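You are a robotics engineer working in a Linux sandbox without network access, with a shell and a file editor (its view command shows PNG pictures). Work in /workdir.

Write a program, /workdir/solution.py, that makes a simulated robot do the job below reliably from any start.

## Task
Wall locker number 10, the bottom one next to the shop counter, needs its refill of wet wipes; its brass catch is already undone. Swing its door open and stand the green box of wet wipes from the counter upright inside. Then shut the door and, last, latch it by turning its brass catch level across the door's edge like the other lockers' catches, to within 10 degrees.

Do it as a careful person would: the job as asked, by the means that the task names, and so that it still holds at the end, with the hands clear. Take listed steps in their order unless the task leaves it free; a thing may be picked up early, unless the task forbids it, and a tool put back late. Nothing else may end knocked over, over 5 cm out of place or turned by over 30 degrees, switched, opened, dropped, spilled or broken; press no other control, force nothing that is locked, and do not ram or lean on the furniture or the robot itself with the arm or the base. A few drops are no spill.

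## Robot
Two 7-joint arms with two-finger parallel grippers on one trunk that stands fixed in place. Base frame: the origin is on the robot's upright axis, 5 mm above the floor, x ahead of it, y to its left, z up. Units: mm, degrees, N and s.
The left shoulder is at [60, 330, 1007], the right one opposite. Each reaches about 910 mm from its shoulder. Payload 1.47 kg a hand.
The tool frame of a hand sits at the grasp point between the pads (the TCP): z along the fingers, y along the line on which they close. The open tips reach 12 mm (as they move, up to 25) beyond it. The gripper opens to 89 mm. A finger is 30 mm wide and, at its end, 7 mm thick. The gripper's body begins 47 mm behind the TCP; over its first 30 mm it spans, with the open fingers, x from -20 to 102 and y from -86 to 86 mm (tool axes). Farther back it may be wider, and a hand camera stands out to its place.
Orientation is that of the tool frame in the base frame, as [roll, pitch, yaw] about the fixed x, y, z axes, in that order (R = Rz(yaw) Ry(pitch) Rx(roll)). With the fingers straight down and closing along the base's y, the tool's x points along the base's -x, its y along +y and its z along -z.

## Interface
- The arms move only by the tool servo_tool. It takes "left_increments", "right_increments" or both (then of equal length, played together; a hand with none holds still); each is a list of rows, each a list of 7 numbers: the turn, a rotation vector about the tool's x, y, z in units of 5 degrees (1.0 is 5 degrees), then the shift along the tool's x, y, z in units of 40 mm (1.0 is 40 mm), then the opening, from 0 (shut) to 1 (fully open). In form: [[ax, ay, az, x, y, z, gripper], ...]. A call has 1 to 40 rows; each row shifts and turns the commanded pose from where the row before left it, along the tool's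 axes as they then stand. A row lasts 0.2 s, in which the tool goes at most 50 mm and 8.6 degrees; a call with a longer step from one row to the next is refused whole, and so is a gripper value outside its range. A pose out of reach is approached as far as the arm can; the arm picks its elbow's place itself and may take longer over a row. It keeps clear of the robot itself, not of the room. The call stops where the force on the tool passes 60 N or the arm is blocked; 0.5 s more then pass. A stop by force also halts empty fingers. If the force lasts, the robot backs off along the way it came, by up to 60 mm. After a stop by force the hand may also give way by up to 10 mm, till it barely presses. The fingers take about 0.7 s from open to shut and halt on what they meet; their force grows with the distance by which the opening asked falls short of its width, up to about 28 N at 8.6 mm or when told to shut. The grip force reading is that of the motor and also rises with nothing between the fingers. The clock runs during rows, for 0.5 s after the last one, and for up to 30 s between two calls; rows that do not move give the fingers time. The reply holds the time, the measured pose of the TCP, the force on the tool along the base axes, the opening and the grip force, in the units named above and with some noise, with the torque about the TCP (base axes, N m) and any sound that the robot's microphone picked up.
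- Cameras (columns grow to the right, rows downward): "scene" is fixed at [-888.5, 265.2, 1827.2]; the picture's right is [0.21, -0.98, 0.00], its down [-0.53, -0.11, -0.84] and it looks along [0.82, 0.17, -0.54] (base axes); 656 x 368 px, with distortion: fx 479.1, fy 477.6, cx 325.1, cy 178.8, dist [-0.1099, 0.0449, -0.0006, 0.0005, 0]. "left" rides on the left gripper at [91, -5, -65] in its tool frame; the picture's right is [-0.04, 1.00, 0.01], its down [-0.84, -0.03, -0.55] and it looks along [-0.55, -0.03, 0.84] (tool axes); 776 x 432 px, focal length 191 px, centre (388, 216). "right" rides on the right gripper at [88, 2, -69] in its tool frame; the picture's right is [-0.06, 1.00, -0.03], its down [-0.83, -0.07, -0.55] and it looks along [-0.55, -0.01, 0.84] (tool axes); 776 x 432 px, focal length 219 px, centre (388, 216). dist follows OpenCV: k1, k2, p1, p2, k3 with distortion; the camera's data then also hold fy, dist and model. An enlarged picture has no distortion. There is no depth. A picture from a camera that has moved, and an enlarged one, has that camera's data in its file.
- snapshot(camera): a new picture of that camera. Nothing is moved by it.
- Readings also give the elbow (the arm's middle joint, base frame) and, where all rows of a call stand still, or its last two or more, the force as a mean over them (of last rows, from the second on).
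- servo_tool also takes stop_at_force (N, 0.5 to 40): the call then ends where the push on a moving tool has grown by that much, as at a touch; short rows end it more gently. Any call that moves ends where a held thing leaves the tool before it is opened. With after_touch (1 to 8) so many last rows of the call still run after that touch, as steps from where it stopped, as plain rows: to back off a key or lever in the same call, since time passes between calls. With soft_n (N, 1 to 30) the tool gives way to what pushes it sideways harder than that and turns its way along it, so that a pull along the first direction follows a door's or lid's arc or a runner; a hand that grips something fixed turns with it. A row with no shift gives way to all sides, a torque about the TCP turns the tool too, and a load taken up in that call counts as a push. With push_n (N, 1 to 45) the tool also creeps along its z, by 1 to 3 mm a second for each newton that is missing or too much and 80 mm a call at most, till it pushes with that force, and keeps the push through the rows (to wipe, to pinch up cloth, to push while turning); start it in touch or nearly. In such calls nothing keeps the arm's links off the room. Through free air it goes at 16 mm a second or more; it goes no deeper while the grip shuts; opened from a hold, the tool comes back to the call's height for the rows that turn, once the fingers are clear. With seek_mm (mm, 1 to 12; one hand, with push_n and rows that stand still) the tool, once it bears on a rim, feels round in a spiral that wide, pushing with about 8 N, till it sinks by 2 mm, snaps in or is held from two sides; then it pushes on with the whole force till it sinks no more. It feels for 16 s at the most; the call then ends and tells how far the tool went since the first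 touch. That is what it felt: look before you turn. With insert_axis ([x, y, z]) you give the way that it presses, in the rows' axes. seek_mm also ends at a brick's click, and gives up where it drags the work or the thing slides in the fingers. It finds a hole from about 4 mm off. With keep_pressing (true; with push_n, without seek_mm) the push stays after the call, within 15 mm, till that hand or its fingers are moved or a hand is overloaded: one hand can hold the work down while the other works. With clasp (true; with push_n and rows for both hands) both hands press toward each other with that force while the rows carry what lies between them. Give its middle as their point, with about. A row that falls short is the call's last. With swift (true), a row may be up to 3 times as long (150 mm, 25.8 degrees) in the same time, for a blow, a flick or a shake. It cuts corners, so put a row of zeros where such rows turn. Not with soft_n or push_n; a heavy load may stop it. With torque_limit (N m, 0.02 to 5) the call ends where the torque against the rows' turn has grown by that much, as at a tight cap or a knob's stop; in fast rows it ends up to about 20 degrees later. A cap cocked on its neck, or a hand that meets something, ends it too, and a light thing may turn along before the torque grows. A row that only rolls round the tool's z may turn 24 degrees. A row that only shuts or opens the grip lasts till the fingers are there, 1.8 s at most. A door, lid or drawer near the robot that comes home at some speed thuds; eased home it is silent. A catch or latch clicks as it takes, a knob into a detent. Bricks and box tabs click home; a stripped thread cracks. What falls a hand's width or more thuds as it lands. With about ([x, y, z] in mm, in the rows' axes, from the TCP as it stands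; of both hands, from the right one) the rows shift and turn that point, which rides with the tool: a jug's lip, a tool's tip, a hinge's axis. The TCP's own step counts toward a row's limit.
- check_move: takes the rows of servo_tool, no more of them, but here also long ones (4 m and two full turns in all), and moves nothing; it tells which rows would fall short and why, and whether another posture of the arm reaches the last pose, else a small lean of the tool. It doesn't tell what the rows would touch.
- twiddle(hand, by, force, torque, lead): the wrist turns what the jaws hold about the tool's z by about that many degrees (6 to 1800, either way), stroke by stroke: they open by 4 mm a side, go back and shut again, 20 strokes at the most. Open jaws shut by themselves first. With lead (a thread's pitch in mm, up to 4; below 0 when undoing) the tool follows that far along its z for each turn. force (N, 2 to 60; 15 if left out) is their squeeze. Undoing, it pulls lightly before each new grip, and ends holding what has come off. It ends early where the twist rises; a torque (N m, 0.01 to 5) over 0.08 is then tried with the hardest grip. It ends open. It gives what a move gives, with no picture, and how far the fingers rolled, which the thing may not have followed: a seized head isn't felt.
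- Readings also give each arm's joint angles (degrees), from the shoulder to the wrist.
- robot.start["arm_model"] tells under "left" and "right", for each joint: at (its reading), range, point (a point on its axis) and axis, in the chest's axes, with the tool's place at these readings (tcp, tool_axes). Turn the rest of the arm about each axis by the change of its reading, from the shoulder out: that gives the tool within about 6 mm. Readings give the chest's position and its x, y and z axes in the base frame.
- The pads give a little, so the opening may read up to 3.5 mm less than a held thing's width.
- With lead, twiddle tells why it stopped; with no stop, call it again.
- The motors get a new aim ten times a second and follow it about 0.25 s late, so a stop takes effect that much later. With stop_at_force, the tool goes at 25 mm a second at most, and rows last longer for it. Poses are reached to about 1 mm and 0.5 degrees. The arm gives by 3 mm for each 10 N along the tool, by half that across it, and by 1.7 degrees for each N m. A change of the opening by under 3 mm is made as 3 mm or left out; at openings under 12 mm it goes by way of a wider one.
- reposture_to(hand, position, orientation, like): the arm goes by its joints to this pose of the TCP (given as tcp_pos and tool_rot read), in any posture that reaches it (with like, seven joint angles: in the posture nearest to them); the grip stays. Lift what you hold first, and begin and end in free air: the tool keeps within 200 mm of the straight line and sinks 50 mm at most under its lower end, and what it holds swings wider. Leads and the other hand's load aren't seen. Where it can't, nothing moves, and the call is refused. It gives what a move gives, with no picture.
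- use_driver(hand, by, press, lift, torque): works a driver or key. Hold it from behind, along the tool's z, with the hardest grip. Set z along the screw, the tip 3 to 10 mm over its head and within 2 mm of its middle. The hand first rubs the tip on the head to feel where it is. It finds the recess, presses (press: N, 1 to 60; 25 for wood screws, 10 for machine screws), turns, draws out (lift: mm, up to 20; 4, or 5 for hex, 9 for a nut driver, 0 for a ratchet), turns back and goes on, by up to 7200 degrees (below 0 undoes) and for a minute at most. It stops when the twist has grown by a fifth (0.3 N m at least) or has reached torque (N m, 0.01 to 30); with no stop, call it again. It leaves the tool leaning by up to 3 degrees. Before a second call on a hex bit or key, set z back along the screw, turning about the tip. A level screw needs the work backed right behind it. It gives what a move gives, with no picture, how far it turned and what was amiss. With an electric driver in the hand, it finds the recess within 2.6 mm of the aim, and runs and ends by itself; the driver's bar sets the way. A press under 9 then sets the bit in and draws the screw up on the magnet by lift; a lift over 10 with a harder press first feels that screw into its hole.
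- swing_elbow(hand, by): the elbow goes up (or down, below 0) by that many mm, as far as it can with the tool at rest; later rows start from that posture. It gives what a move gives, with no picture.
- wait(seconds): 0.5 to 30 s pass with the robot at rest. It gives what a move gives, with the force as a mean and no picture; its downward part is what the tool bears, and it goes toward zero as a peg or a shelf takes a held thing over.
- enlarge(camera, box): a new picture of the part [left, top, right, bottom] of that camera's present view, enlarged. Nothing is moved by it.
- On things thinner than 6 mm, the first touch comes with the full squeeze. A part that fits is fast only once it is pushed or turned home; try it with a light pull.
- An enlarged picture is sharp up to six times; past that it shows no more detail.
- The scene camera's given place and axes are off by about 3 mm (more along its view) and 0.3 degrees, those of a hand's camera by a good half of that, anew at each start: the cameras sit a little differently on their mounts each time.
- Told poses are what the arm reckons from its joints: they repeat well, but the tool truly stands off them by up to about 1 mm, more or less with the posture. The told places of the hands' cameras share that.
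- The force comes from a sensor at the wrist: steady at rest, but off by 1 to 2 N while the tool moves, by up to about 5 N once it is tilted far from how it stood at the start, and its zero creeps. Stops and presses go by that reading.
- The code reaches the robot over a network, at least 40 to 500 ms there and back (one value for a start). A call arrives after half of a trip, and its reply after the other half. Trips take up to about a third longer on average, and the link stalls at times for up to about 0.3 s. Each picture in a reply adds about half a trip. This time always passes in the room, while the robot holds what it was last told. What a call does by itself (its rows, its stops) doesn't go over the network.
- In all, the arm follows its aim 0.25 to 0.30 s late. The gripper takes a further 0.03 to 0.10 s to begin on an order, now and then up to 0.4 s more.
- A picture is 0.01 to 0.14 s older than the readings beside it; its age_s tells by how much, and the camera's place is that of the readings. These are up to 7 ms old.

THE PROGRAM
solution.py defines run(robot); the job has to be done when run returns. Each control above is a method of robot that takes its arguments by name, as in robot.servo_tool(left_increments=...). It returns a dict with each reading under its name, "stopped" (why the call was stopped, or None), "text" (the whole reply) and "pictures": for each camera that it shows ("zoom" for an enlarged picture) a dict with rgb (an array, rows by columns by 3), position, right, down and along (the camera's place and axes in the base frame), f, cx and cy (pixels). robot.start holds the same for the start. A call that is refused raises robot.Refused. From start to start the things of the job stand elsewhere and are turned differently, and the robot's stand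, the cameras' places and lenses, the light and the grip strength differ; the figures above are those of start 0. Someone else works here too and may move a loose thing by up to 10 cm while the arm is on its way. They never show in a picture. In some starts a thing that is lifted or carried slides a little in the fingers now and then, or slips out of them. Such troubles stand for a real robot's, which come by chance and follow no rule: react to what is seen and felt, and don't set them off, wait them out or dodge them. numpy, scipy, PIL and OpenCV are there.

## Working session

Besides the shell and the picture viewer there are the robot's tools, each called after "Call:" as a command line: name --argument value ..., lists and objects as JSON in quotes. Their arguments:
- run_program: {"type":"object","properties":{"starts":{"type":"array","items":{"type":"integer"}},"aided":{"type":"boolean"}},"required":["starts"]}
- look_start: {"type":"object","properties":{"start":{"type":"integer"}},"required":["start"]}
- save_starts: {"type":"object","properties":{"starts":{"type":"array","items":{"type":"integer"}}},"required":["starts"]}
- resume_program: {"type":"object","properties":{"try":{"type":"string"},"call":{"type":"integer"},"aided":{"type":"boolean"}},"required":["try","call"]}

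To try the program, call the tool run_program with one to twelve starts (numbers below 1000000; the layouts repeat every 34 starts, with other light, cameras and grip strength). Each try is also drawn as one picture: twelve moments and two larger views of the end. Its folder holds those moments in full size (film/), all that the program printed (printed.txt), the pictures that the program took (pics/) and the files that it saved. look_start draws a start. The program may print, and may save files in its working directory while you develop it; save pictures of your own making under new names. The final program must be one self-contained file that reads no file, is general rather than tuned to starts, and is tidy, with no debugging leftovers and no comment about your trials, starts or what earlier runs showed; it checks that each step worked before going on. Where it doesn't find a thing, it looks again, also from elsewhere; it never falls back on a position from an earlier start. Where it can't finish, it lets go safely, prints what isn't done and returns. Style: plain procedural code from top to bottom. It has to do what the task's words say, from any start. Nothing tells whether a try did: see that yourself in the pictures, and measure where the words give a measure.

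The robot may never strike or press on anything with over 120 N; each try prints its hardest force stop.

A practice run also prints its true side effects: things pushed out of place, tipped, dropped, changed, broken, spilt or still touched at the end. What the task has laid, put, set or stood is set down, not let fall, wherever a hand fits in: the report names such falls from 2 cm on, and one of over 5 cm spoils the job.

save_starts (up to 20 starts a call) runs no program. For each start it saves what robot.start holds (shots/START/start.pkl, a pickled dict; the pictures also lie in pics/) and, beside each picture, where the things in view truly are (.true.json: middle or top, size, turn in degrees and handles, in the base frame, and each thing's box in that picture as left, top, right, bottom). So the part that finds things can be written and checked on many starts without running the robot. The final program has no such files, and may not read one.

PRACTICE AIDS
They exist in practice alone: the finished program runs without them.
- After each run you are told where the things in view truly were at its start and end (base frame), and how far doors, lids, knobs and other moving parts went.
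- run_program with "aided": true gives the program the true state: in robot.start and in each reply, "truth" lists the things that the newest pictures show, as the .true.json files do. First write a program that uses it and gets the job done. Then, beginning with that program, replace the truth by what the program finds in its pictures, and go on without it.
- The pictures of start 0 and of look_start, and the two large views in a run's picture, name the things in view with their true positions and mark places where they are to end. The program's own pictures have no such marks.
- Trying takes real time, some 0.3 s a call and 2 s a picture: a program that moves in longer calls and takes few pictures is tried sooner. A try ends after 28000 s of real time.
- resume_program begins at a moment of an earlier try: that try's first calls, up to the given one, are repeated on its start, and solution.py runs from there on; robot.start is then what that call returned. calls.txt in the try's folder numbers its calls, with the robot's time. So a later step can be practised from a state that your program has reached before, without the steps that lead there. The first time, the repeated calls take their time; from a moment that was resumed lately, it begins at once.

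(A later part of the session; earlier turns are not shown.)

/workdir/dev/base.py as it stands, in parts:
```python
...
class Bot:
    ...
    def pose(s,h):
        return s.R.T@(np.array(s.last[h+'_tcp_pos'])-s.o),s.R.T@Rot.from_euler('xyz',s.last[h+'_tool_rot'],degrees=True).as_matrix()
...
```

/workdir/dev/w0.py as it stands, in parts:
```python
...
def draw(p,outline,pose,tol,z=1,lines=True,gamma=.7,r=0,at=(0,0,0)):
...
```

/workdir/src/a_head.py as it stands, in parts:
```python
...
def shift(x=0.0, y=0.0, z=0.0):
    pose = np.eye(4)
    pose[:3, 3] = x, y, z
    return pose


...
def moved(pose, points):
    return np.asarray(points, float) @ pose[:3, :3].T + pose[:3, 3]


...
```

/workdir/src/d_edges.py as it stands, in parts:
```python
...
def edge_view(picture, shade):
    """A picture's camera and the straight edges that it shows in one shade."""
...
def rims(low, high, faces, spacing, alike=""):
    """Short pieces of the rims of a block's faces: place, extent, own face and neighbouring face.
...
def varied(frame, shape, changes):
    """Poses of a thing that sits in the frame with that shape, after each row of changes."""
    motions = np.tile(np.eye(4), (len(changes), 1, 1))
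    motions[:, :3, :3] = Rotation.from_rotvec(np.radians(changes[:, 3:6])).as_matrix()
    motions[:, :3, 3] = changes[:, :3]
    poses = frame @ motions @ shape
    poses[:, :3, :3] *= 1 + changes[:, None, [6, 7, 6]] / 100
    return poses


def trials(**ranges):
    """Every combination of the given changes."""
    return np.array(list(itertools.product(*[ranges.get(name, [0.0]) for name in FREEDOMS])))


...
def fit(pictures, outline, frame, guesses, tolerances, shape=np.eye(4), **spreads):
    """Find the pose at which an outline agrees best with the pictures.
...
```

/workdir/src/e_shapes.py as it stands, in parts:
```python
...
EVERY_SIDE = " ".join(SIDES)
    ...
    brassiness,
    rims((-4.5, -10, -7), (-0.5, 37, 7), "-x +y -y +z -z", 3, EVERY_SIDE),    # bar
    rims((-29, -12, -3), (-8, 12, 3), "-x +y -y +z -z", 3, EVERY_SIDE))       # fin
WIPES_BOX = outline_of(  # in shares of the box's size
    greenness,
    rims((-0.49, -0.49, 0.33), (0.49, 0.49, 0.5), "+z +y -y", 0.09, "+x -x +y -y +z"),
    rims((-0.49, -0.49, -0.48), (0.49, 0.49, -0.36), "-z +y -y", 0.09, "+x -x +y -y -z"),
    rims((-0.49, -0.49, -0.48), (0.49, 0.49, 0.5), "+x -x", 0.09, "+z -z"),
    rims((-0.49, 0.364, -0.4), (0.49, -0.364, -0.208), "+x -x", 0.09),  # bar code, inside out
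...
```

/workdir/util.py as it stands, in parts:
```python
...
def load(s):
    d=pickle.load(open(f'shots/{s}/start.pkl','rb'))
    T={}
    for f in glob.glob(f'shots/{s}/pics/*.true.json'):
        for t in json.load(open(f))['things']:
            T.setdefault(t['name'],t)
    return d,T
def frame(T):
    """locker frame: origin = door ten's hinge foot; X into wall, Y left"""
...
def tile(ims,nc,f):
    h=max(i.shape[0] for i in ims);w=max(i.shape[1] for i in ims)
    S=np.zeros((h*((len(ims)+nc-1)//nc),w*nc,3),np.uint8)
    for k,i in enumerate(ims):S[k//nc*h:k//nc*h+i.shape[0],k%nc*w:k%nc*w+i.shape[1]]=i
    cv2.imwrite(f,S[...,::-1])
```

```bash
cd /workdir && cat src/g_box.py
```

```text
# ---------------------------------------------------------------- handling the box

SLANTS = (7, -7, 14, -14, 21, -21, 28, -28)


def box_grasps(job, pitches, anchors, slants):
    """Grasps across the box's thickness, in the box's frame.

    An anchor is how far the fingers aim in from the box's end and down from its top.
    A slant turns the jaws against the box about the upright, as far as their opening allows.
    """
    half, grasps = job.box_size / 2, []
    palm = np.array([(x, y, -47) for x in range(-24, 25, 12) for y in range(-44, 45, 11)]
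                    + [(x, y, -60) for x in (72, 110) for y in (-20, 20)])
    sides = half * np.array(list(itertools.product(np.linspace(-1, 1, 41), (-1, 1),
                                                   np.linspace(-1, 1, 31))))
    for pitch, (inward, below), slant, roll in itertools.product(pitches, anchors, slants,
                                                                 (0, 180)):
        aim = (shift(inward - half[0], 0, half[2] - below) @ turn("z", slant) @ turn("y", pitch)
               @ LEVEL_TOOL @ turn("z", roll))
        for depth in range(4, -15, -2):
            x, y, z = moved(np.linalg.inv(aim @ shift(z=depth)), sides).T
            between = (np.abs(x) < 16) & (z < 13)
            if len(set(sides[between, 1])) < 2:
                break
            span = np.ptp(y[between])
            tool = aim @ shift(0, y[between].min() + span / 2, depth)
            bite = min((half - np.abs(tool[:3, 3])).min(),
                       *(-z[between & (sides[:, 1] * side > 0)].min() + 18 for side in (1, -1)))
            if (span < FULL_OPENING - 5 and bite > 14
                    and block_distance(moved(tool, palm), [(np.eye(4), -half, half)]).min() > 7):
                cost = 1.5 * abs(slant) + 1.5 * max(24 - bite, 0) + 2 * max(span - 78, 0)
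                grasps += [SimpleNamespace(tool=turn("z", end) @ tool, slant=slant, cost=cost)
                           for end in (0, 180)]
                break
    return grasps


def backed(tool, back, up=0.0):
    return shift(z=up) @ tool @ shift(z=-back)


def swivelled(pose, angle):
    """The pose turned about the upright line through it."""
    return shift(*pose[:3, 3]) @ turn("z", angle) @ shift(*-pose[:3, 3]) @ pose


def pick_path(job, grasp, low):
    """Look, come near, grasp, turn the box toward the jaws and lift it in two steps.

    A low path comes straight in, for an arm that has to pass under the lockers.
    """
    tool = job.box @ grasp.tool
    steepness = -tool[2, 2]
    back = 110 - 45 * steepness
    return [backed(tool, back, 8 if low else 72 - back * steepness), backed(tool, 50, 8), tool,
            swivelled(tool, 7 * np.sign(grasp.slant)),
            backed(tool, 0, 25), backed(tool, 0, 30 if low else 70)]


def take_hold(job, hand, box):
    """Note that the box now sits squarely between the jaws of this hand."""
    held = np.linalg.inv(tool_of(job, hand)) @ box
    squaring = np.eye(4)
    squaring[:3, :3] = Rotation.from_rotvec(
        np.cross(held[:3, 1], (0, np.sign(held[1, 1]), 0))).as_matrix()
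    job.holder, job.box = hand, squaring @ held
    job.box[1, 3] = 0


def grip_squarely(job, hand, slant):
    """Grip the standing box. Where it jams at a slant, turn it on the spot and grip again."""
    tool = tool_of(job, hand)
    for _ in range(5):
        if not squeeze(job, hand):
            return False
        excess = opening_of(job, hand) - job.box_size[1]
        if excess < 2 or not slant:
            break
        angle = np.sign(slant) * min(1.3 * excess, 7)
        glide(job, hand, [shift(z=2) @ swivelled(tool, angle)], speed=40)
        set_grip(job, hand, FULL_OPENING)
        glide(job, hand, [tool], speed=60)
    return excess < 5 and squeeze(job, hand)


def least_cost(strokes):
    return min((stroke.cost for stroke in strokes), default=150)


def plan_picking(job):
    """Strokes that pick up the box. Awkward ones are only looked for if there is no easy one."""
    room, on_tool = obstacles(job, box=False), hand_balls(FULL_OPENING)
    stages = [(room + [(job.site, *OVER_COUNTER)], on_tool)] + [(room, on_tool)] * 5
    strokes = []
    for slants, slack in (((0,), 0), (SLANTS, 0), ((0, *SLANTS), 4)):
        grasps = box_grasps(job, (0, 10, 20, 30, 40, 52, 66, 82),
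                            ((24, 20), (26, 36), (26, 58), (44, 28), (58, 26)), slants)
        styles = list(itertools.product(grasps, (False, True)))
        options = [(pick_path(job, grasp, low), grasp.cost + 10 * low + 5 * slack)
                   for grasp, low in styles]
        for hand in HANDS:
            for stroke in plan_strokes(job, hand, options, stages, slack=slack):
                stroke.style = styles[stroke.option]
                strokes.append(stroke)
        if least_cost(strokes) < 25 + 2 * max(slants):
            break
    return strokes


def pick_up_box(job):
    find_box(job)
    stroke = line_up(job, plan_picking(job), "the box", FULL_OPENING)
    hand, (grasp, low) = stroke.hand, stroke.style
    if not approach_box(job, hand, lambda: pick_path(job, grasp, low), stroke.stages):
        return
    path, unloaded = pick_path(job, grasp, low), force_on(job, hand)
    if not grip_squarely(job, hand, grasp.slant):
        set_grip(job, hand, FULL_OPENING)
        glide(job, hand, path[1::-1])
        return
    take_hold(job, hand, job.box)
    for pose in (shift(z=6) @ path[2], *path[4:]):
        glide(job, hand, [pose], speed=50)
        weight = unloaded[2] - force_on(job, hand)[2]
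        if job.hold_force < min(3.5 * weight, FIRM_GRIP):
            job.hold_force = min(4 * weight, FIRM_GRIP)
            squeeze(job, hand)
        check_hold(job)


def approach_box(job, hand, path, stages):
    """Bring the open jaws round the box, looking twice on the way. False if that fails."""
    start = tool_of(job, hand)
    for step, allowed in ((1, 30), (2, 12)):
        aimed = path()[2]
        if not (sight_box(job, hand) and np.linalg.norm((path()[2] - aimed)[:3, 3]) < allowed
                and can_follow(job, hand, path()[1:], stages[1:])
                and not glide(job, hand, path()[1:step + 1], stop_at_force=6)):
            glide(job, hand, [start], speed=60)
            return False
    return True


def place_options(job, grasp):
    """Paths that carry the box into the locker, set it down and draw the hand out."""
    length, thickness, height = job.box_size
    facing = turn("z", 0 if grasp[0, 2] > 0 else 180)
    options = []
    for angle, depth, lift in itertools.product(range(-15, 61, 15), (32, 22), (18, 10)):
        cos, sin = np.cos(np.radians(angle)), np.sin(np.radians(angle))
        extent = length * cos + thickness * abs(sin)
        spot = shift(depth + extent / 2, -136 + 55 * sin, LOCKER_FLOOR + height / 2)
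        held = turn("z", angle) @ facing @ grasp
        for slope in {0, np.tan(np.radians(angle / 2))}:
            carry = [shift(-back, -back * slope, lift) @ spot @ held
                     for back in np.linspace(depth + extent + 30, 0, 5)]
            leave = [shift(-back * cos, -back * sin, 3) @ spot @ held for back in (50, 110)]
            options.append(([job.site @ pose for pose in (*carry, spot @ held, *leave)],
                            0.25 * abs(angle) + (32 - depth) + (18 - lift)))
    return options


def plan_placing(job, hand, grasp, tries=30):
    room = obstacles(job, door=max(job.door, DOOR_OPEN - 2), box=False)
    stages = ([(room, hand_balls(job.box_size[1]))] * 5 + [(room, hand_balls(FULL_OPENING))] * 3)
    return plan_strokes(job, hand, place_options(job, grasp), stages, tries)


def straight_in(tool):
    return [backed(tool, back) for back in (110, 50, 0)]


def plan_handover(job):
    """Strokes of the free hand that take the box, each with the holder's stroke as its offer."""
    giver, taker, held = job.holder, other(job.holder), np.linalg.inv(job.box)
    grasps = [grasp for grasp in box_grasps(job, (10, 20, 30), ((26, 36), (26, 58)), (0,))
              if np.linalg.norm((grasp.tool - held)[:3, 3]) > 40]
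    for grasp in grasps:
        grasp.cost += least_cost(plan_placing(job, taker, grasp.tool, 12))
    spots = [shift(x, y, z) @ turn("z", angle) for x in (280, 370) for y in (-120, 0, 120)
             for z in (1080, 1220) for angle in range(0, 360, 30)]
    leftward = 1 if taker == "right" else -1
    spots = [spot for spot in spots
             if any((spot @ (grasp.tool - held))[1, 2] * leftward > 0.1 for grasp in grasps)]
    room, on_tool = obstacles(job, box=False), hand_balls(FULL_OPENING)
    stages = [(room, on_tool)] * 3
    offers, takes = {}, []
    for offer in plan_strokes(job, giver, [(straight_in(spot @ held)[::-1], 0) for spot in spots],
                              [(room, np.r_[on_tool, box_balls(job, job.box)])] + stages[1:]):
        offers.setdefault(offer.option, offer)
    for offer in list(offers.values())[:30]:
        options = [(straight_in(spots[offer.option] @ grasp.tool), grasp.cost + offer.cost)
                   for grasp in grasps]
        for take in plan_strokes(job, taker, options, stages, other_joints=offer.track[0])[:1]:
            take.offer, take.grasp = offer, grasps[take.option]
            takes.append(take)
    return takes


def hand_over(job):
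    """Pass the box to the other hand, in a grasp that fits into the locker if there is one."""
    giver, taker = job.holder, other(job.holder)
    sight_box(job, giver)
    set_grip(job, taker, FULL_OPENING)
    for take in best_first(plan_handover(job))[:6]:
        if (park(job, taker) and travel(job, giver, take.offer.track[0])
                and travel(job, taker, take.track[0])):
            break
    else:
        raise Trouble("found no way to pass the box to the other hand")
    if not approach_box(job, taker, lambda: straight_in(box_pose(job) @ take.grasp.tool),
                        take.stages):
        return
    if squeeze(job, taker):
        take_hold(job, taker, box_pose(job))
    idle = other(job.holder)
    set_grip(job, idle, FULL_OPENING)
    check_hold(job)
    glide(job, idle, [backed(tool_of(job, idle), 110)], speed=80)
    check_hold(job)


def place_box(job, strokes):
    stroke = line_up(job, strokes, "the open locker")
    hand, planned = stroke.hand, job.box
    sight_box(job, hand)
    poses = stroke.poses @ planned @ np.linalg.inv(job.box)
    if glide(job, hand, poses[:5], stop_at_force=6):
        check_hold(job)
        glide(job, hand, poses[:1], speed=60)
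        return
    touched = glide(job, hand, [shift(z=-12) @ poses[5]], speed=10, stop_at_force=3)
    check_hold(job)
    if not touched:
        glide(job, hand, poses[4::-1], speed=60)
        return
    job.box, job.holder = box_pose(job), None
    set_grip(job, hand, FULL_OPENING)
    glide(job, hand, poses[6:], speed=60)
    job.stowed = box_is_stowed(job, hand)
```

```bash
cd /workdir && cat src/h_door.py src/i_main.py dev/aid.py dev/spy.py dev/wrap.py dev/lg.sh
```

```text
# ---------------------------------------------------------------- door and catch

KNOB_OPENING, CATCH_OPENING = 50.0, 30.0


def free_hands(job):
    return [hand for hand in HANDS if hand != job.holder]


def door_path(job, goal, roll, first_tilt, last_tilt):
    """Come to the knob, swing the door to the goal and draw back. The knob pivots in the pads."""
    swing = [door_pose(job, angle) @ shift(*KNOB) @ LEVEL_TOOL @ turn("z", roll) @ turn("y", tilt)
             @ shift(z=-16) for angle, tilt in np.linspace((job.door, first_tilt),
                                                           (goal, last_tilt), 9)]
    return [swing[0] @ shift(z=-60), swing[0] @ shift(z=-25), *swing,
            swing[-1] @ shift(z=-25), swing[-1] @ shift(z=-50)]


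def door_stages(job, goal):
    angles = np.pad(np.linspace(job.door, goal, 9), 2, "edge")
    return [(obstacles(job, door=angle, box=not job.holder), hand_balls(KNOB_OPENING))
            for angle in angles]


def plan_swing(job, goal):
    styles = list(itertools.product(range(0, 360, 30), *[(-25, 0, 25, 50)] * 2))
    options = [(door_path(job, goal, roll, first, last),
                0.4 * abs(last - first) + 0.1 * (abs(first) + abs(last)))
               for roll, first, last in styles]
    strokes = [s for hand in free_hands(job)
               for s in plan_strokes(job, hand, options, door_stages(job, goal))]
    for stroke in strokes:
        stroke.style = styles[stroke.option]
    return strokes


def swing_door(job, goal, strokes):
    stroke = line_up(job, strokes, "the door's knob", KNOB_OPENING)
    hand = stroke.hand
    sight_locker(job, hand)
    path = door_path(job, goal, *stroke.style)
    if (np.linalg.norm((path[2] - stroke.poses[2])[:3, 3]) > 25
            or not can_follow(job, hand, path, door_stages(job, goal))):
        return
    if not glide(job, hand, path[:3], stop_at_force=8) and 15 < set_grip(job, hand, 0) < 28:
        stopped = glide(job, hand, path[3:10], speed=50) or glide(job, hand, path[10:11], speed=20)
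        if goal == 0 and not stopped:
            glide(job, hand, [shift(*6 * job.site[:3, 0]) @ path[10]], speed=5, stop_at_force=8)
        job.door = goal
    set_grip(job, hand, KNOB_OPENING)
    glide(job, hand, [tool_of(job, hand) @ shift(z=-50)], speed=60)
    sight_locker(job, hand)


def catch_path(job, flip, tilt):
    """Come to the catch, turn it level and draw back.

    The jaws take its fin. A stiff catch they take by the bar, which gives more leverage.
    """
    grasp = LEVEL_TOOL @ turn("z", flip) @ turn("y", tilt)
    if job.stiff_catch:
        tips = moved(grasp, [(x, 0, tip_reach(0)) for x in (-15, 15)])
        foremost = tips[np.argmax(tips[:, 0])] - (0, 0, 32) if tilt else tips.mean(0) - (0, 0, 22)
        grasp = shift(-1) @ shift(*-foremost) @ grasp
    else:
        grasp = shift(-16) @ grasp @ shift(z=-19)
    twist = [job.site @ shift(*CATCH) @ turn("x", angle - 90) @ grasp
             for angle in np.linspace(job.catch, -1, 7)]
    return [twist[0] @ shift(z=-55), *twist, twist[-1] @ shift(z=-55)]


def reach_catch(job, hand, path):
    """Bring the open jaws round the catch. Returns the rest of the path, or None if that fails."""
    if not job.stiff_catch:
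        return None if glide(job, hand, path[:2], stop_at_force=8) else path[2:-1]
    inward = job.site[:3, 0]
    if (glide(job, hand, [path[0], shift(*-5 * inward) @ path[1]], stop_at_force=8)
            or not glide(job, hand, [shift(*6 * inward) @ path[1]], speed=4, stop_at_force=3)):
        return None
    depth = (tool_of(job, hand) - path[1])[:3, 3] @ inward - 1
    glide(job, hand, [shift(*depth * inward) @ path[1]], speed=10)
    return [shift(*depth * inward) @ pose for pose in path[2:-1]]


def turn_catch(job):
    styles = list(itertools.product((0, 180), (-20, -10, 0, 10, 20, 40)))
    options = [(catch_path(job, flip, tilt), abs(tilt) * (2 if job.stiff_catch else 0.5))
               for flip, tilt in styles]
    stages = [(obstacles(job, catch=False), hand_balls(CATCH_OPENING))] * 9
    strokes = [s for hand in HANDS for s in plan_strokes(job, hand, options, stages, tries=80)]
    stroke = line_up(job, strokes, "the catch", CATCH_OPENING)
    hand = stroke.hand
    sight_locker(job, hand)
    path = catch_path(job, *styles[stroke.option])
    if job.door > 1.5 or not can_follow(job, hand, path, stages):
        return
    twist = reach_catch(job, hand, path)
    if twist:
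        thickness = set_grip(job, hand, 0)
        for pose in twist if 3 < thickness < 18 else ():
            if glide(job, hand, [pose], speed=50) or opening_of(job, hand) > thickness + 3.5:
                job.stiff_catch = True
                break
    set_grip(job, hand, CATCH_OPENING)
    glide(job, hand, [tool_of(job, hand) @ shift(z=-55)], speed=60)
    sight_locker(job, hand)


# ---------------------------------------------------------------- the job

def next_step(job):
    """Do what the state of the job calls for. False once nothing is left to do."""
    if job.stowed:
        if job.door > 1.5:
            swing_door(job, 0, plan_swing(job, 0))
        elif abs(job.catch) > 5:
            turn_catch(job)
        else:
            return False
    elif not job.holder:
        pick_up_box(job)
    elif job.door < DOOR_OPEN - 6:
        strokes = plan_swing(job, DOOR_OPEN)
        if strokes:
            swing_door(job, DOOR_OPEN, strokes)
        else:
            hand_over(job)
    else:
        strokes = plan_placing(job, job.holder, np.linalg.inv(job.box))
        if strokes:
            place_box(job, strokes)
        else:
            hand_over(job)
    return True


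def run(robot):
    job = SimpleNamespace(
        robot=robot, readings=dict(robot.start), random=np.random.default_rng(0),
        arms={hand: build_arm(robot.start, hand) for hand in HANDS},
        grip={hand: FULL_OPENING for hand in HANDS}, parking={},
        site=None, door=0.0, catch=90.0, box=None, box_size=None, holder=None, stowed=False,
        hold_force=LIGHT_GRIP, bearable=np.inf, stiff_catch=False)
    find_lockers(job)
    job.parking = {hand: plan_parking(job, hand) for hand in HANDS}
    for _ in range(24):
        try:
            if not next_step(job):
                print("Done")
                return
        except Slipped as trouble:
            print(trouble)
        except Trouble as trouble:
            print(trouble)
            break
    print("Not done")
def truth(job,key):
    for t in job.readings.get('truth',[]):
        if key in t['name']:return t
def find_lockers(job):
    job.site=true_site(job.readings['truth']);JOB[0]=job;np.save('site.npy',job.site)
def find_box(job):
    for c in ('scene',*HANDS):
        note(job,job.robot.snapshot(camera=c));B=truth(job,'wipes')
        if B:
            job.box=shift(*B['centre'])@turn('z',B['yaw']);job.box_size=np.array(B['size']);print('BOX',B)
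            if B['tilt']>5:raise Trouble('fallen')
            return
    raise Trouble('no box')
def sight_box(job,hand):
    note(job,job.robot.snapshot(camera=hand));B=truth(job,'wipes')
    if not B:return False
    old=box_pose(job);oy=np.degrees(np.arctan2(old[1,0],old[0,0]));dy=(B['yaw']-oy+90)%180-90
    print('SIGHT',B,'delta',B['centre']-old[:3,3],round(dy,1),'own tilt',np.degrees(np.arccos(min(1,old[2,2]))).round(1))
    new=shift(*B['centre'])@turn('z',dy)@shift(*-old[:3,3])@old
    if job.holder:
        up=shift(*B['centre'])@turn('z',oy+dy);g=np.linalg.inv(up)@tool_of(job,job.holder);c=[up@turn('y',sg*B['tilt']) for sg in (1,-1)]
        own=np.degrees(np.arccos(min(1,old[2,2])))
        if abs(own-B['tilt'])>2:new=c[int(g[0,3]>0)];print('TILTED',B['tilt'])
    job.box=np.linalg.inv(tool_of(job,job.holder))@new if job.holder else new
    return True
def sight_locker(job,hand):
    note(job,job.robot.snapshot(camera=hand))
    t=truth(job,'ten door');job.door=t['now'] if t else job.door
    t=truth(job,'ten catch');job.catch=t['now'] if t else job.catch
def box_is_stowed(job,hand):
    sight_box(job,hand);print('STOWED',moved(np.linalg.inv(job.site),job.box[:3,3]));return True


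# ======== development only ========
import pickle as _pk, time as _tm
np.set_printoptions(precision=1,suppress=True,linewidth=220)
def true_site(truth):
    T={t['name']:t for t in truth}
    o=np.array(T['locker ten door']['pivot']);P=[];Q=[]
    off={'ten':(0,0),'eleven':(1,0),'twelve':(2,0),'seven':(0,1),'eight':(1,1),'nine':(2,1),'four':(0,2),'five':(1,2)}
    for n,(i,j) in off.items():
        t=T.get(f'locker {n} door')
        if t and abs(t['now'])<.2:
            for k,l in (('pivot',(0,0)),('centre',(5.5,-133.))):
                P.append(t[k][:2]);Q.append((l[0],l[1]-290*i))
            P.append(t['handles'][0][:2]);Q.append((-20.6,-228.2-290*i))
        elif t: P.append(t['pivot'][:2]);Q.append((0,-290*i))
        t=T.get(f'locker {n} catch')
        if t: P.append(t['pivot'][:2]);Q.append((-0.7,-277.2-290*i))
    P=np.array(P);Q=np.array(Q);p=P-P.mean(0);q=Q-Q.mean(0)
    S=turn('z',np.degrees(np.arctan2((q[:,0]*p[:,1]-q[:,1]*p[:,0]).sum(),(p*q).sum())))
    o[:2]=P.mean(0)-S[:2,:2]@Q.mean(0);S[:3,3]=o
    return S
JOB=[None]
class Spy:
    def __init__(s,robot):
        s.robot=robot;s.start=robot.start;s.Refused=robot.Refused;s.n=0;s.last={k:v for k,v in robot.start.items() if k!='pictures'}
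        _pk.dump(dict(robot.start),open('c000.pkl','wb'))
    def __getattr__(s,name):
        def call(**k):
            s.n+=1
            try: r=getattr(s.robot,name)(**k)
            except s.Refused as e:
                print(f'  #{s.n} {name} REFUSED {e}',{a:np.array(b) for a,b in k.items() if 'incr' not in a});raise
            s.last.update({a:b for a,b in r.items() if a!='pictures'})
            job=JOB[0];S=np.linalg.inv(job.site) if job is not None and job.site is not None else np.eye(4)
            h=k.get('hand') or ('left' if 'left_increments' in k else 'right' if 'right_increments' in k else None)
            if r.get('pictures'):
                _pk.dump(dict(s.last,pictures=r['pictures'],args=k,state={a:getattr(job,a,None) for a in 'site door catch box box_size holder stowed'.split()}),open(f'c{s.n:03d}.pkl','wb'));print(f'  #{s.n} {name} {k}')
            elif h and h+'_tcp_pos' in r:
                ex=[l for l in r['text'].split('\n') if not l.startswith(('left_','right_','t:','chest')) and 'joints allow' not in l]
                tr=' '.join(f"{t['name'][11:]}={t['now']}" for t in r.get('truth',[]) if ' ten ' in t['name'])
                q=np.array(r[h+'_joint angles'])
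                dv=f"dev {np.abs(q-k['like']).max():.0f}" if 'like' in k else f"n{len(k.get(h+'_increments',[]))}"
                print(f"  #{s.n} {name[:5]} {h[0]} t{r['t']:.0f} {dv} p{moved(S,r[h+'_tcp_pos'])} F{S[:3,:3]@r[h+'_wrist_force']} T{(100*S[:3,:3]@r[h+'_torque']).round().astype(int)} w{r[h+'_gripper_width']}/{r[h+'_grip_force']} {tr}",*([r['stopped'].split(':')[-1].split(';')[0]] if r['stopped'] else []),*[e for e in ex if not e.startswith('stopped')])
            return r
        return call
def _trace(name):
    f=globals()[name]
    def g(job,*a,**k):
        print('>',name,*[x for x in a if isinstance(x,(str,int,float))]);t=_tm.process_time()
        r=f(job,*a,**k)
        if isinstance(r,SimpleNamespace): print('<',name,r.hand,r.option,(lambda s:(s[0].slant,round(np.degrees(np.arcsin(-s[0].tool[2,2]))),s[0].tool[:3,3].round().tolist(),s[1]) if s and hasattr(s[0],'slant') else s)(getattr(r,'style','')),round(r.cost))
        elif r is False: print('<',name,'FALSE')
        return r
    globals()[name]=g
for _n in 'pick_up_box hand_over place_box swing_door turn_catch line_up travel approach_box can_follow grip_squarely'.split():_trace(_n)
_run=run
def run(robot):
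    import sys,io
    out=sys.stdout;sys.stdout=buf=io.StringIO()
    try:_run(Spy(robot))
    finally:
        sys.stdout=out;open('log.txt','w').write(buf.getvalue())
        L=buf.getvalue().split('\n')
        print(' | '.join(l[:60] for l in L if l and not l.startswith(('  #','> travel','> line_up','> can_f','> approach','> grip','SIGHT','BOX'))))
# usage: lg.sh run pattern after
grep -A${3:-0} -E "$2" runs/$1/log.txt | sed -E 's/q\[[^]]*\] //; s/ +/ /g; s/door=0.0 catch=90.0//' | cut -c1-${4:-190}
```

```bash
cd /workdir && cat dev/w0.py dev/w1.py dev/w2.py dev/v1.py dev/ds.py util.py; ls runs | tail -20; ls runs/018; cat shots/0/pics/*scene*.true.json | head -c 1500
```

```text
from ds import *
import time,collections
uproject=project
np.set_printoptions(precision=1,suppress=True,linewidth=200)
for f in sorted(glob.glob('src/*.py')):exec(open(f).read())
C=pickle.load(open('dev/calib.pkl','rb'))
def tool(d,h):
    P=shift(*d[h+'_tcp_pos']);P[:3,:3]=Rotation.from_euler('xyz',d[h+'_tool_rot'],True).as_matrix();return P
def fixed(name,h,p,d):
    st=name.split('/')[0].split('start')[1]
    off=C.get((st,h))
    m=(d.get('state') or {}).get('mounts')
    if m and h in m:off=np.array(m[h].offset)
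    return p if off is None else dict(p,position=p['position']-tool(d,h)[:3,:3]@off)
def item(name):
    run,c=name.split('/');d=pickle.load(open(f'runs/{run}/{c[:4]}.pkl','rb'));h={'l':'left','r':'right','s':'scene','z':'zoom'}[c[4]]
    return np.load(f'runs/{run}/site.npy'),h,fixed(name,h,d['pictures'][h],d),d
def crop(im,u,z,r):
    return cv2.getRectSubPix(im,(2*r,2*r),(float(int(u[0]*z))+.5,float(int(u[1]*z))+.5))
def draw(p,outline,pose,tol,z=1,lines=True,gamma=.7,r=0,at=(0,0,0)):
    view=edge_view(p,outline.shade);rgb=p['rgb']
    if p.get('dist') is not None:rgb=cv2.undistort(rgb,np.array([[p['f'],0,p['cx']-.5],[0,p['fy'],p['cy']-.5],[0,0,1]]),np.array(p['dist']))
    im=cv2.resize((255*(rgb/255)**gamma).astype(np.uint8),None,fx=z,fy=z,interpolation=cv2.INTER_CUBIC)
    q=lambda u:tuple(int(v) for v in np.round(((u+.5)*z-.5)*16))
    if lines:
        for a,b in view.lines:cv2.line(im,q(a),q(b),(0,120,255),1,16,4)
    w,g,_=match(view,outline,pose[None],tol)
    u=project(view,pose[None],outline.places)[0][0]
    for k in np.flatnonzero(w[0]):cv2.circle(im,q(u[k]),28,(255,255,0) if g[0,k]>.3 else (255,0,0),-1,16,4)
    return crop(im,project(view,pose[None],np.array([at]))[0][0,0],z,r) if r else im
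def resid(p,outline,pose,tol):
    view=edge_view(p,outline.shade);w,g,dots=match(view,outline,pose[None],tol)
    u=project(view,pose[None],outline.places)[0][0]
    out=unit(np.cross(outline.extents,outline.faces))
    v=project(view,pose[None],outline.places+out/np.linalg.norm(pose[:3,:3],axis=0))[0][0]-u
    n=unit(dots[0][:,[3,2]]*(1,-1))
    return ((dots[0][:,:2]-u)*n).sum(1)/((v*n).sum(1)+1e-9),(w[0]>0)&(g[0]>.2),np.abs((v*n).sum(1)),w[0]>0,out
def report(RS,outline,fold=(),least=.5):
    out=RS[0][4];key=[]
    for o,q,f in zip(out.copy(),outline.places.copy(),outline.faces.copy()):
        for a in fold:
            if q[a]<0:o[a]*=-1;q[a]*=-1;f[a]*=-1
        key.append((tuple(f+0),round(abs(f)@q,3),tuple(o.round()+0),round(abs(o)@q,3)))
    for k in sorted(set(key)):
        sel=np.array([q==k for q in key]);r=np.concatenate([x[0][x[1]&sel&(x[2]>least)] for x in RS]);n=sum((x[3]&sel&(x[2]>least)).sum() for x in RS)
        if len(r):print(np.array(k[0]),k[1],np.array(k[2]),k[3],len(r),n,np.percentile(r,[10,50,90]))
from w0 import *
ims=[];A=[];N=collections.Counter();RS=[]
for name,S,h,p,d in items():
    run=name.split('/')[0];st=run.split('start')[1];B=tr(d,'wipes')
    if (st,h) not in C or not B or B['tilt']>0 or run=='011_start8' or max(d['left_grip_force'],d['right_grip_force'])>2 or d[h+'_gripper_width']<85:continue
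    p=fixed(name,h,p,d);P=shift(*B['centre'])@turn('z',B['yaw']);dist=np.linalg.norm(P[:3,3]-d[h+'_tcp_pos'])
    N[run]+=1
    if dist>260 or N[run]>4:continue
    f=fit([p],WIPES_BOX,P,trials(x=range(-105,106,14),y=range(-105,106,14),yaw=(-12,-4,4,12)),(12,2),np.diag([*B['size'],1]),x=50,y=50,z=2,yaw=10,length=.7,thickness=.7)
    a=[f.x,f.y,f.z,f.yaw,f.length,f.thickness,f.share];A.append(a);RS.append(resid(p,WIPES_BOX,f.pose,4))
    ims.append((f.share,name,np.array(a[:6]),dist,B['tilt'],draw(p,WIPES_BOX,f.pose,2,1.5,r=220)))
A=np.array(A);print(len(A),A.mean(0),A.std(0),abs(A).max(0));print(np.sort(A[:,6]*100)[::5])
ims.sort(key=lambda x:x[0])
for i in ims[:8]+[i for i in ims if abs(i[2][:4]).max()>3]:print('%.2f'%i[0],*i[1:5])
tile([i[-1] for i in ims[:8]],4,'pics/r.png');report(RS,WIPES_BOX,(0,1),.3)
from w0 import *
np.set_printoptions(precision=2)
ims=[];A=[];N=collections.Counter();RS=[]
for name,S,h,p,d in items():
    run=name.split('/')[0];st=run.split('start')[1];D=tr(d,'ten door');K=tr(d,'ten catch')
    if h not in HANDS or not D or d[h+'_gripper_width']>55:continue
    N[run]+=1
    if N[run]>14:continue
    p=fixed(name,h,p,d);c=shift(*KNOB)
    s=fit([p],OTHER_DOORS,S@c,trials(x=(-6,0,6),y=(-6,0,6),z=(-6,0,6)),(5,2),np.linalg.inv(c),x=3,y=3,z=3,yaw=.15)
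    S2=s.pose if s.score>60 else S
    g=fit([p],DOOR_TEN,S2,trials(yaw=np.arange(-92,3,1.5)),(6,3),yaw=90,x=1,y=1,z=1)
    k=fit([p],BRASS_CATCH,S2@shift(*CATCH),trials(roll=range(-10,101,5)),(3,1.5),roll=90,x=1,y=1,z=1)
    print(name,'site',np.array([s.x,s.y,s.z,s.yaw]),'%.2f %.0f | door %.1f err %.2f %.2f %.0f | catch %s err %.1f %.2f'%(s.share,s.score,D['now'],-g.yaw-D['now'],g.share,g.score,K and K['now'],k.roll-(K['now'] if K else 90),k.share),np.array([k.x,k.y,k.z]))
    if k.share>.3:
        RS.append(resid(p,BRASS_CATCH,k.pose,3));ims.append(draw(p,BRASS_CATCH,k.pose,1.5,4,r=220));A.append([k.x,k.y,k.z])
tile(ims[::len(ims)//12][:12],4,'pics/r.png');report(RS,BRASS_CATCH,(2,),.5);print(np.mean(A,0))
from ds import *
import time
np.set_printoptions(precision=1,suppress=True,linewidth=200)
exec(open('src/a_head.py').read());exec(open('dev/d_old.py').read())
ALL=" ".join(SIDES)
def door_rims(col,row,sp):
    c=np.array([0,-290*col,240*row])
    return rims(c+(-0.5,-265,-3),c+(12,-1,225),"-x","",sp)
DOORS=np.concatenate([door_rims(c,r,45) for c in range(3) for r in range(3)])
def room_yaw(views):
    planes,lengths=[],[]
    for v in views:
        ends=np.pad(v.lines,((0,0),(0,0),(0,1)),constant_values=1)
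        planes.append(unit(np.cross(ends[:,0],ends[:,1])@v.camera[:,:3]));lengths.append(np.linalg.norm(ends[:,0]-ends[:,1],axis=1))
    planes=np.concatenate(planes);lengths=np.concatenate(lengths)
    a=np.arange(0,180,.25);d=np.array([np.cos(np.radians(a)),np.sin(np.radians(a))])
    votes=(np.maximum(lengths-15,0)@np.exp(-(planes[:,:2]@d/.01)**2)).reshape(2,-1).sum(0)
    k=np.argmax(votes);far=abs((a[:360]-a[k]+45)%90-45)>5
    return a[k],votes[far].max()/votes[k]
if __name__=='__main__':
  ss=sorted(int(s) for s in os.listdir('shots'))
  for s in ss[int(sys.argv[1])::2]:
    d,T=load(s);o,R,yaw=frame(T);t0=time.time()
    views=[edge_view(p,paleness) for p in d['pictures'].values()]
    a,q=room_yaw(views)
    F=[fit(views,DOORS,turn('z',a+k)@shift(625,425,1037),trials(x=range(-210,211,21),y=range(-210,211,21),z=(-8,8)),(25,5),x=200,y=200,z=15,yaw=1) for k in (0,90,180,270)]
    F.sort(key=lambda f:-f.score);f=F[0]
    print(s,'yawerr %.1f q %.2f'%((a-yaw+45)%90-45,q),(moved(f.pose,(0,-230,100))-o)@R-(0,-230,100),'%.2f'%((np.degrees(np.arctan2(f.pose[1,0],f.pose[0,0]))-yaw+180)%360-180),'share %.2f score %.0f next %.2f %.0f t %.1f'%(f.share,f.score,F[1].share,F[1].score,time.time()-t0),flush=True)
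import sys;sys.path.insert(0,'/workdir')
from util import *
import os
def items(pat='runs/0*'):
    for r in sorted(glob.glob(pat)):
        if not os.path.exists(r+'/site.npy'):continue
        S=np.load(r+'/site.npy')
        for f in sorted(glob.glob(r+'/c[0-9]*.pkl')):
            if f.endswith('c000.pkl'):continue
            d=pickle.load(open(f,'rb'))
            for h,p in d['pictures'].items():
                yield f[5:-4]+h[0],S,h,p,d
def tr(d,key):
    for t in d.get('truth',[]):
        if key in t['name']:return t
import pickle, json, glob, numpy as np
def load(s):
    d=pickle.load(open(f'shots/{s}/start.pkl','rb'))
    T={}
    for f in glob.glob(f'shots/{s}/pics/*.true.json'):
        for t in json.load(open(f))['things']:
            T.setdefault(t['name'],t)
    return d,T
def frame(T):
    """locker frame: origin = door ten's hinge foot; X into wall, Y left"""
    D=T['locker ten door']; o=np.array(D['pivot'])
    P=[];Q=[]
    off={'ten':(0,0),'eleven':(1,0),'twelve':(2,0),'seven':(0,1),'eight':(1,1),'nine':(2,1),'four':(0,2),'five':(1,2)}
    for n,(i,j) in off.items():
        t=T.get(f'locker {n} door')
        if t and abs(t['now'])<.2:
            for k,l in (('pivot',(0,0)),('centre',(5.7,-133.))):
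                P.append(t[k][:2]);Q.append((l[0],l[1]-290*i))
            P.append(t['handles'][0][:2]);Q.append((-20.7,-228.5-290*i))
        t=T.get(f'locker {n} catch')
        if t: P.append(t['pivot'][:2]);Q.append((-0.5,-277.2-290*i))
    P=np.array(P);Q=np.array(Q);p=P-P.mean(0);q=Q-Q.mean(0)
    a=np.arctan2((q[:,0]*p[:,1]-q[:,1]*p[:,0]).sum(),(p*q).sum())
    R=np.array([[np.cos(a),-np.sin(a),0],[np.sin(a),np.cos(a),0],[0,0,1]])
    o[:2]=P.mean(0)-R[:2,:2]@Q.mean(0)
    return o,R,np.degrees(a)
import cv2
def project(c,P):
    d=P-c['position'];z=d@c['along'];zz=np.where(z>1,z,1);x=d@c['right']/zz;y=d@c['down']/zz
    if c.get('dist') is not None:
        k1,k2,p1,p2,k3=c['dist'];r=np.minimum(x*x+y*y,2.5);s=1+k1*r+k2*r*r+k3*r**3
        x,y=x*s+2*p1*x*y+p2*(r+2*x*x),y*s+p1*(r+2*y*y)+2*p2*x*y
    u=np.stack([c['cx']+c['f']*x,c['cy']+c.get('fy',c['f'])*y],-1)
    u[z<=1]=-1e4
    return u
def rect(c,o,R,org,eu,ev,W,H,s=1.,grid=50,off=-.5):
    u,v=np.meshgrid(np.arange(int(W*s))/s,np.arange(int(H*s))/s)
    org,eu,ev=map(lambda a:np.array(a,float),(org,eu,ev))
    P=org+u[...,None]*eu+v[...,None]*ev
    m=(project(c,o+P@R.T)+off).astype(np.float32)
    im=cv2.remap(np.ascontiguousarray(c['rgb']),m[...,0],m[...,1],cv2.INTER_CUBIC)
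    if grid:
        a=org@np.abs(eu);b=org@np.abs(ev)
        for g in range(0,int(W),grid):
            im[::4,int(g*s)]=(255,0,0);cv2.putText(im,'%d'%(a+g*eu.sum()),(int(g*s)+1,10),0,.33,(255,255,0))
        for g in range(0,int(H),grid):
            im[int(g*s),::4]=(255,0,0);cv2.putText(im,'%d'%(b+g*ev.sum()),(1,int(g*s)-1),0,.33,(255,255,0))
    return im
def tile(ims,nc,f):
    h=max(i.shape[0] for i in ims);w=max(i.shape[1] for i in ims)
    S=np.zeros((h*((len(ims)+nc-1)//nc),w*nc,3),np.uint8)
    for k,i in enumerate(ims):S[k//nc*h:k//nc*h+i.shape[0],k%nc*w:k%nc*w+i.shape[1]]=i
    cv2.imwrite(f,S[...,::-1])
013_start0
013_start11
013_start4
013_start42
013_start5
013_start8
014_start9
015_start0
015_start12
015_start5
015_start6
015_start8
015_start9
016_start5
017_start5
018_start0
018_start10
018_start12
018_start6
018_start9
{"time_s": 0.0, "things": [{"name": "locker ten door", "centre": [294.0, 670.0, 1141.0], "handles": [[336.0, 580.0, 1081.0]], "moves": "turns", "axis": [0.0, 0.0, -1.0], "pivot": [203.0, 767.0, 1031.0], "now": 0.0, "shut_open": [0.0, 88.0], "box": [225, 101, 314, 191]}, {"name": "wet wipes box", "centre": [-23.0, 852.0, 937.0], "size": [124.0, 75.0, 124.0], "yaw": 70.0, "tilt": 0, "foot_top_z": [875.0, 999.0], "box": [151, 228, 210, 294]}, {"name": "locker ten catch", "centre": [377.0, 551.0, 1170.0], "handles": [[371.0, 545.0, 1161.0]], "moves": "turns", "axis": [0.76, 0.65, 0.0], "pivot": [383.0, 556.0, 1161.0], "now": 90.0, "shut_open": [0.0, 90.0], "box": [316, 119, 322, 137]}, {"name": "locker seven door", "centre": [294.0, 670.0, 1381.0], "handles": [[336.0, 580.0, 1321.0]], "moves": "turns", "axis": [0.0, 0.0, -1.0], "pivot": [203.0, 767.0, 1271.0], "now": 0.0, "shut_open": [0.0, 88.0], "box": [214, 27, 313, 118]}, {"name": "locker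 eight door", "centre": [483.0, 449.0, 1381.0], "handles": [[525.0, 360.0, 1321.0]], "moves": "turns", "axis": [0.0, 0.0, -1.0], "pivot": [392.0, 547.0, 1271.0], "now": 0.0, "shut_open": [0.0, 88.0], "box": [318, 6, 400, 97]}, {"name": "locker four door", "centre": [294.0, 670.0, 1621.0], "handles": [[336.0, 580.0, 1561.0]], "moves": "turns", "axis": [0.0, 0.0, -1.0], "pivot": [203.0, 767.0, 1511.0], "now": 0.0, "shut_open": [0.0, 88.0], "box": [209, -19, 311, 30]}, {"name": "locker eleven door", "centre": [483.0, 449.0, 1141.0], "handles": [ls: cannot access 'runs/018': No such file or directory
```

View /workdir/start0/pics/000_scene.png

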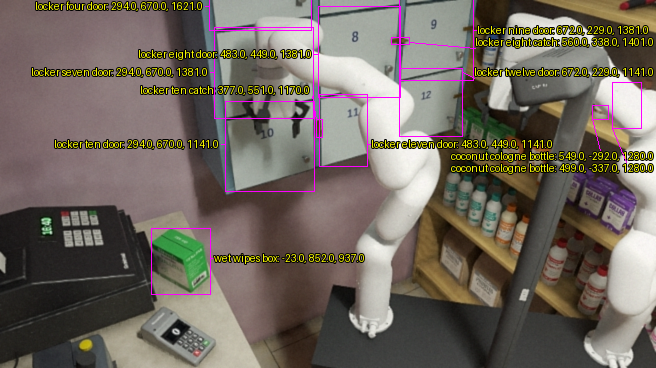

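```bash
cd /workdir && export OMP_NUM_THREADS=1 OPENBLAS_NUM_THREADS=1 && python - <<'E'
import re
s=open('src/d_edges.py').read()
s=s.replace('''    motions[:, :3, 3] = changes[:, :3]
    poses = frame @ motions @ shape
    poses[:, :3, :3] *= 1 + changes[:, None, [6, 7, 6]] / 100
    return poses
''','''    motions[:, :3, :3] *= 1 + changes[:, None, [6, 7, 6]] / 100
    motions[:, :3, 3] = changes[:, :3]
    return frame @ motions @ shape
''')
open('src/d_edges.py','w').write(s)
s=open('src/e_shapes.py').read()
s=s.replace('''    rims((-4.5, -10, -7), (-0.5, 37, 7), "-x +y -y +z -z", 3, EVERY_SIDE),    # bar
    rims((-29, -12, -3), (-8, 12, 3), "-x +y -y +z -z", 3, EVERY_SIDE))       # fin''','''    rims((-4.5, -10, -6.5), (-0.5, 37, 6.5), "-x +y -y +z -z", 3, EVERY_SIDE),    # bar
    rims((-24.5, -10, -2.3), (-8, 10, 2.3), "-x +y -y +z -z", 3, EVERY_SIDE))     # fin''')
open('src/e_shapes.py','w').write(s)
E
cat > dev/x1.py <<'E'
from w0 import *
ss=sorted(int(s) for s in os.listdir('shots'));ims=[];A=[]
for s in ss:
    d,T=load(s);o,R,yaw=frame(T);S=shift(*o);S[:3,:3]=R;B=T['wet wipes box'];p=d['pictures']['scene']
    view=edge_view(p,greenness)
    n,_,st,ce=cv2.connectedComponentsWithStats((view.image>50).astype(np.uint8))
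    H=np.linalg.inv((view.camera@S@shift(z=-156+85))[:,[0,1,3]]);w=np.c_[ce,np.ones(n)]@H.T;xy=w[:,:2]/w[:,2:];depth=1/w[:,2];area=st[:,4]*(depth/view.focal)**2
    tb=moved(np.linalg.inv(S),B['centre'])[:2]
    c=[k for k in np.argsort(-area) if k and xy[k,1]>100 and depth[k]>0]
    k=c[0]
    f=fit([p],WIPES_BOX,S@shift(*xy[k],-156),trials(x=range(-42,43,14),y=range(-42,43,14),yaw=range(0,180,10)),(14,3),np.diag([120,70,120,1])@shift(z=.5),x=50,y=50,z=2,yaw=300,length=4,thickness=4)
    sz=np.linalg.norm(f.pose[:3,:3],axis=0);dy=(np.degrees(np.arctan2(f.pose[1,0],f.pose[0,0]))-B['yaw']+90)%180-90
    A.append([*(xy[k]-tb),*(f.pose[:3,3]-B['centre']),dy,*(sz-B['size'])[:2],f.share*100,area[k]/100,area[c[1]]/100 if len(c)>1 else 0])
    if abs(dy)>4 or f.share<.4:print(s,np.array(A[-1]),B['tilt'],T['locker ten door']['now'],T.get('locker ten catch',{}).get('now'))
    ims.append((f.share,draw(p,WIPES_BOX,f.pose,3,3,r=130)))
    assert B['tilt']==0 and T['locker ten door']['now']==0 and T.get('locker ten catch',{'now':90})['now']==90
A=np.array(A);print(A.mean(0),A.std(0),A.min(0),A.max(0),sep='\n')
ims.sort(key=lambda x:x[0]);tile([i[1] for i in ims[:15]],5,'pics/r.png')
E
python dev/x1.py
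```

```text
3 [ -2.1  -2.8  -1.2   1.4  -3.6  -0.2  -7.   -2.6  31.8 101.3   0. ] 0 0.0 90.0
8 [ -6.1  -3.4  -1.4  -0.2  -1.8   0.1  -4.   -2.   38.3 105.6   1.3] 0 0.0 90.0
15 [  1.3  -6.8  -2.3   1.3  -0.7   0.5  -1.5  -2.1  39.3 116.5   0. ] 0 0.0 90.0
16 [ 12.3 -10.2  -0.8  -6.5  -1.8   0.2  -3.9   4.4  37.2 107.8   4.8] 0 0.0 90.0
21 [  9.6 -52.8 -10.  -12.8   0.9  -2.5   1.5  -1.4  29.4  94.1  22.3] 0 0.0 90.0
25 [  1.2  -2.8  -6.5   3.   -0.9  -1.2  -1.8  -2.4  33.  111.5  34.3] 0 0.0 90.0
26 [  5.4   0.4   8.9   2.4  -1.2  -0.9  -2.5  -4.   38.3 115.1   4.7] 0 0.0 90.0
27 [ -8.9  -3.3  -9.6  -0.2  -4.2   0.   -8.4   0.9  38.9 110.2  37.4] 0 0.0 90.0
30 [-1.3 -8.8 -1.6  1.6  2.5 -0.9  5.1 -0.7 37.4 90.7  6. ] 0 0.0 90.0
31 [ 5.4 -3.9  6.4  9.5 -0.6 -0.3 -0.1  0.2 39.2 88.1  4.9] 0 0.0 90.0
32 [ 10.7  -3.8   9.7  -6.6   0.3  -2.1   1.7  -3.8  36.6 109.1   1.5] 0 0.0 90.0
39 [ -1.4   4.3  -1.   -3.    1.3   1.1   2.3  -1.2  39.6 128.2   5.3] 0 0.0 90.0
43 [ 4.3 -6.3 -4.  -0.9  1.1 -1.3  1.1  1.6 37.7 94.9 17.8] 0 0.0 90.0
49 [  6.   -6.4   3.5  -0.3  -1.5  -0.7  -3.2  -0.3  35.7 120.8   1.8] 0 0.0 90.0
68 [  0.3 -16.8  -4.7   3.8   1.2  -1.1   1.8  -2.1  35.1  99.4   0.6] 0 0.0 90.0
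77 [ -0.7   7.   -1.8   7.5   0.9  -0.9   0.9   1.9  36.8 105.6   5.5] 0 0.0 90.0
151 [ 11.4 -13.    3.6 -11.2  -2.4   1.4  -4.7  -2.6  30.6 120.4   1.6] 0 0.0 90.0
34009 [  2.1 -13.4  -1.8  -1.5   0.7  -0.8   0.5   0.6  36.4  87.8   0.3] 0 0.0 90.0
[  3.2  -5.8  -0.7   0.4   0.5  -0.4   0.8  -0.3  47.8 107.4   8. ]
[ 7.3  8.6  4.4  4.3  1.5  0.7  2.9  2.1 10.6 11.4 10.8]
[-18.1 -52.8 -10.  -12.8  -4.2  -2.5  -8.4  -4.6  29.4  87.8   0. ]
[ 24.2   7.    9.7   9.5   3.5   1.4   6.5   4.4  67.2 136.8  37.4]
```

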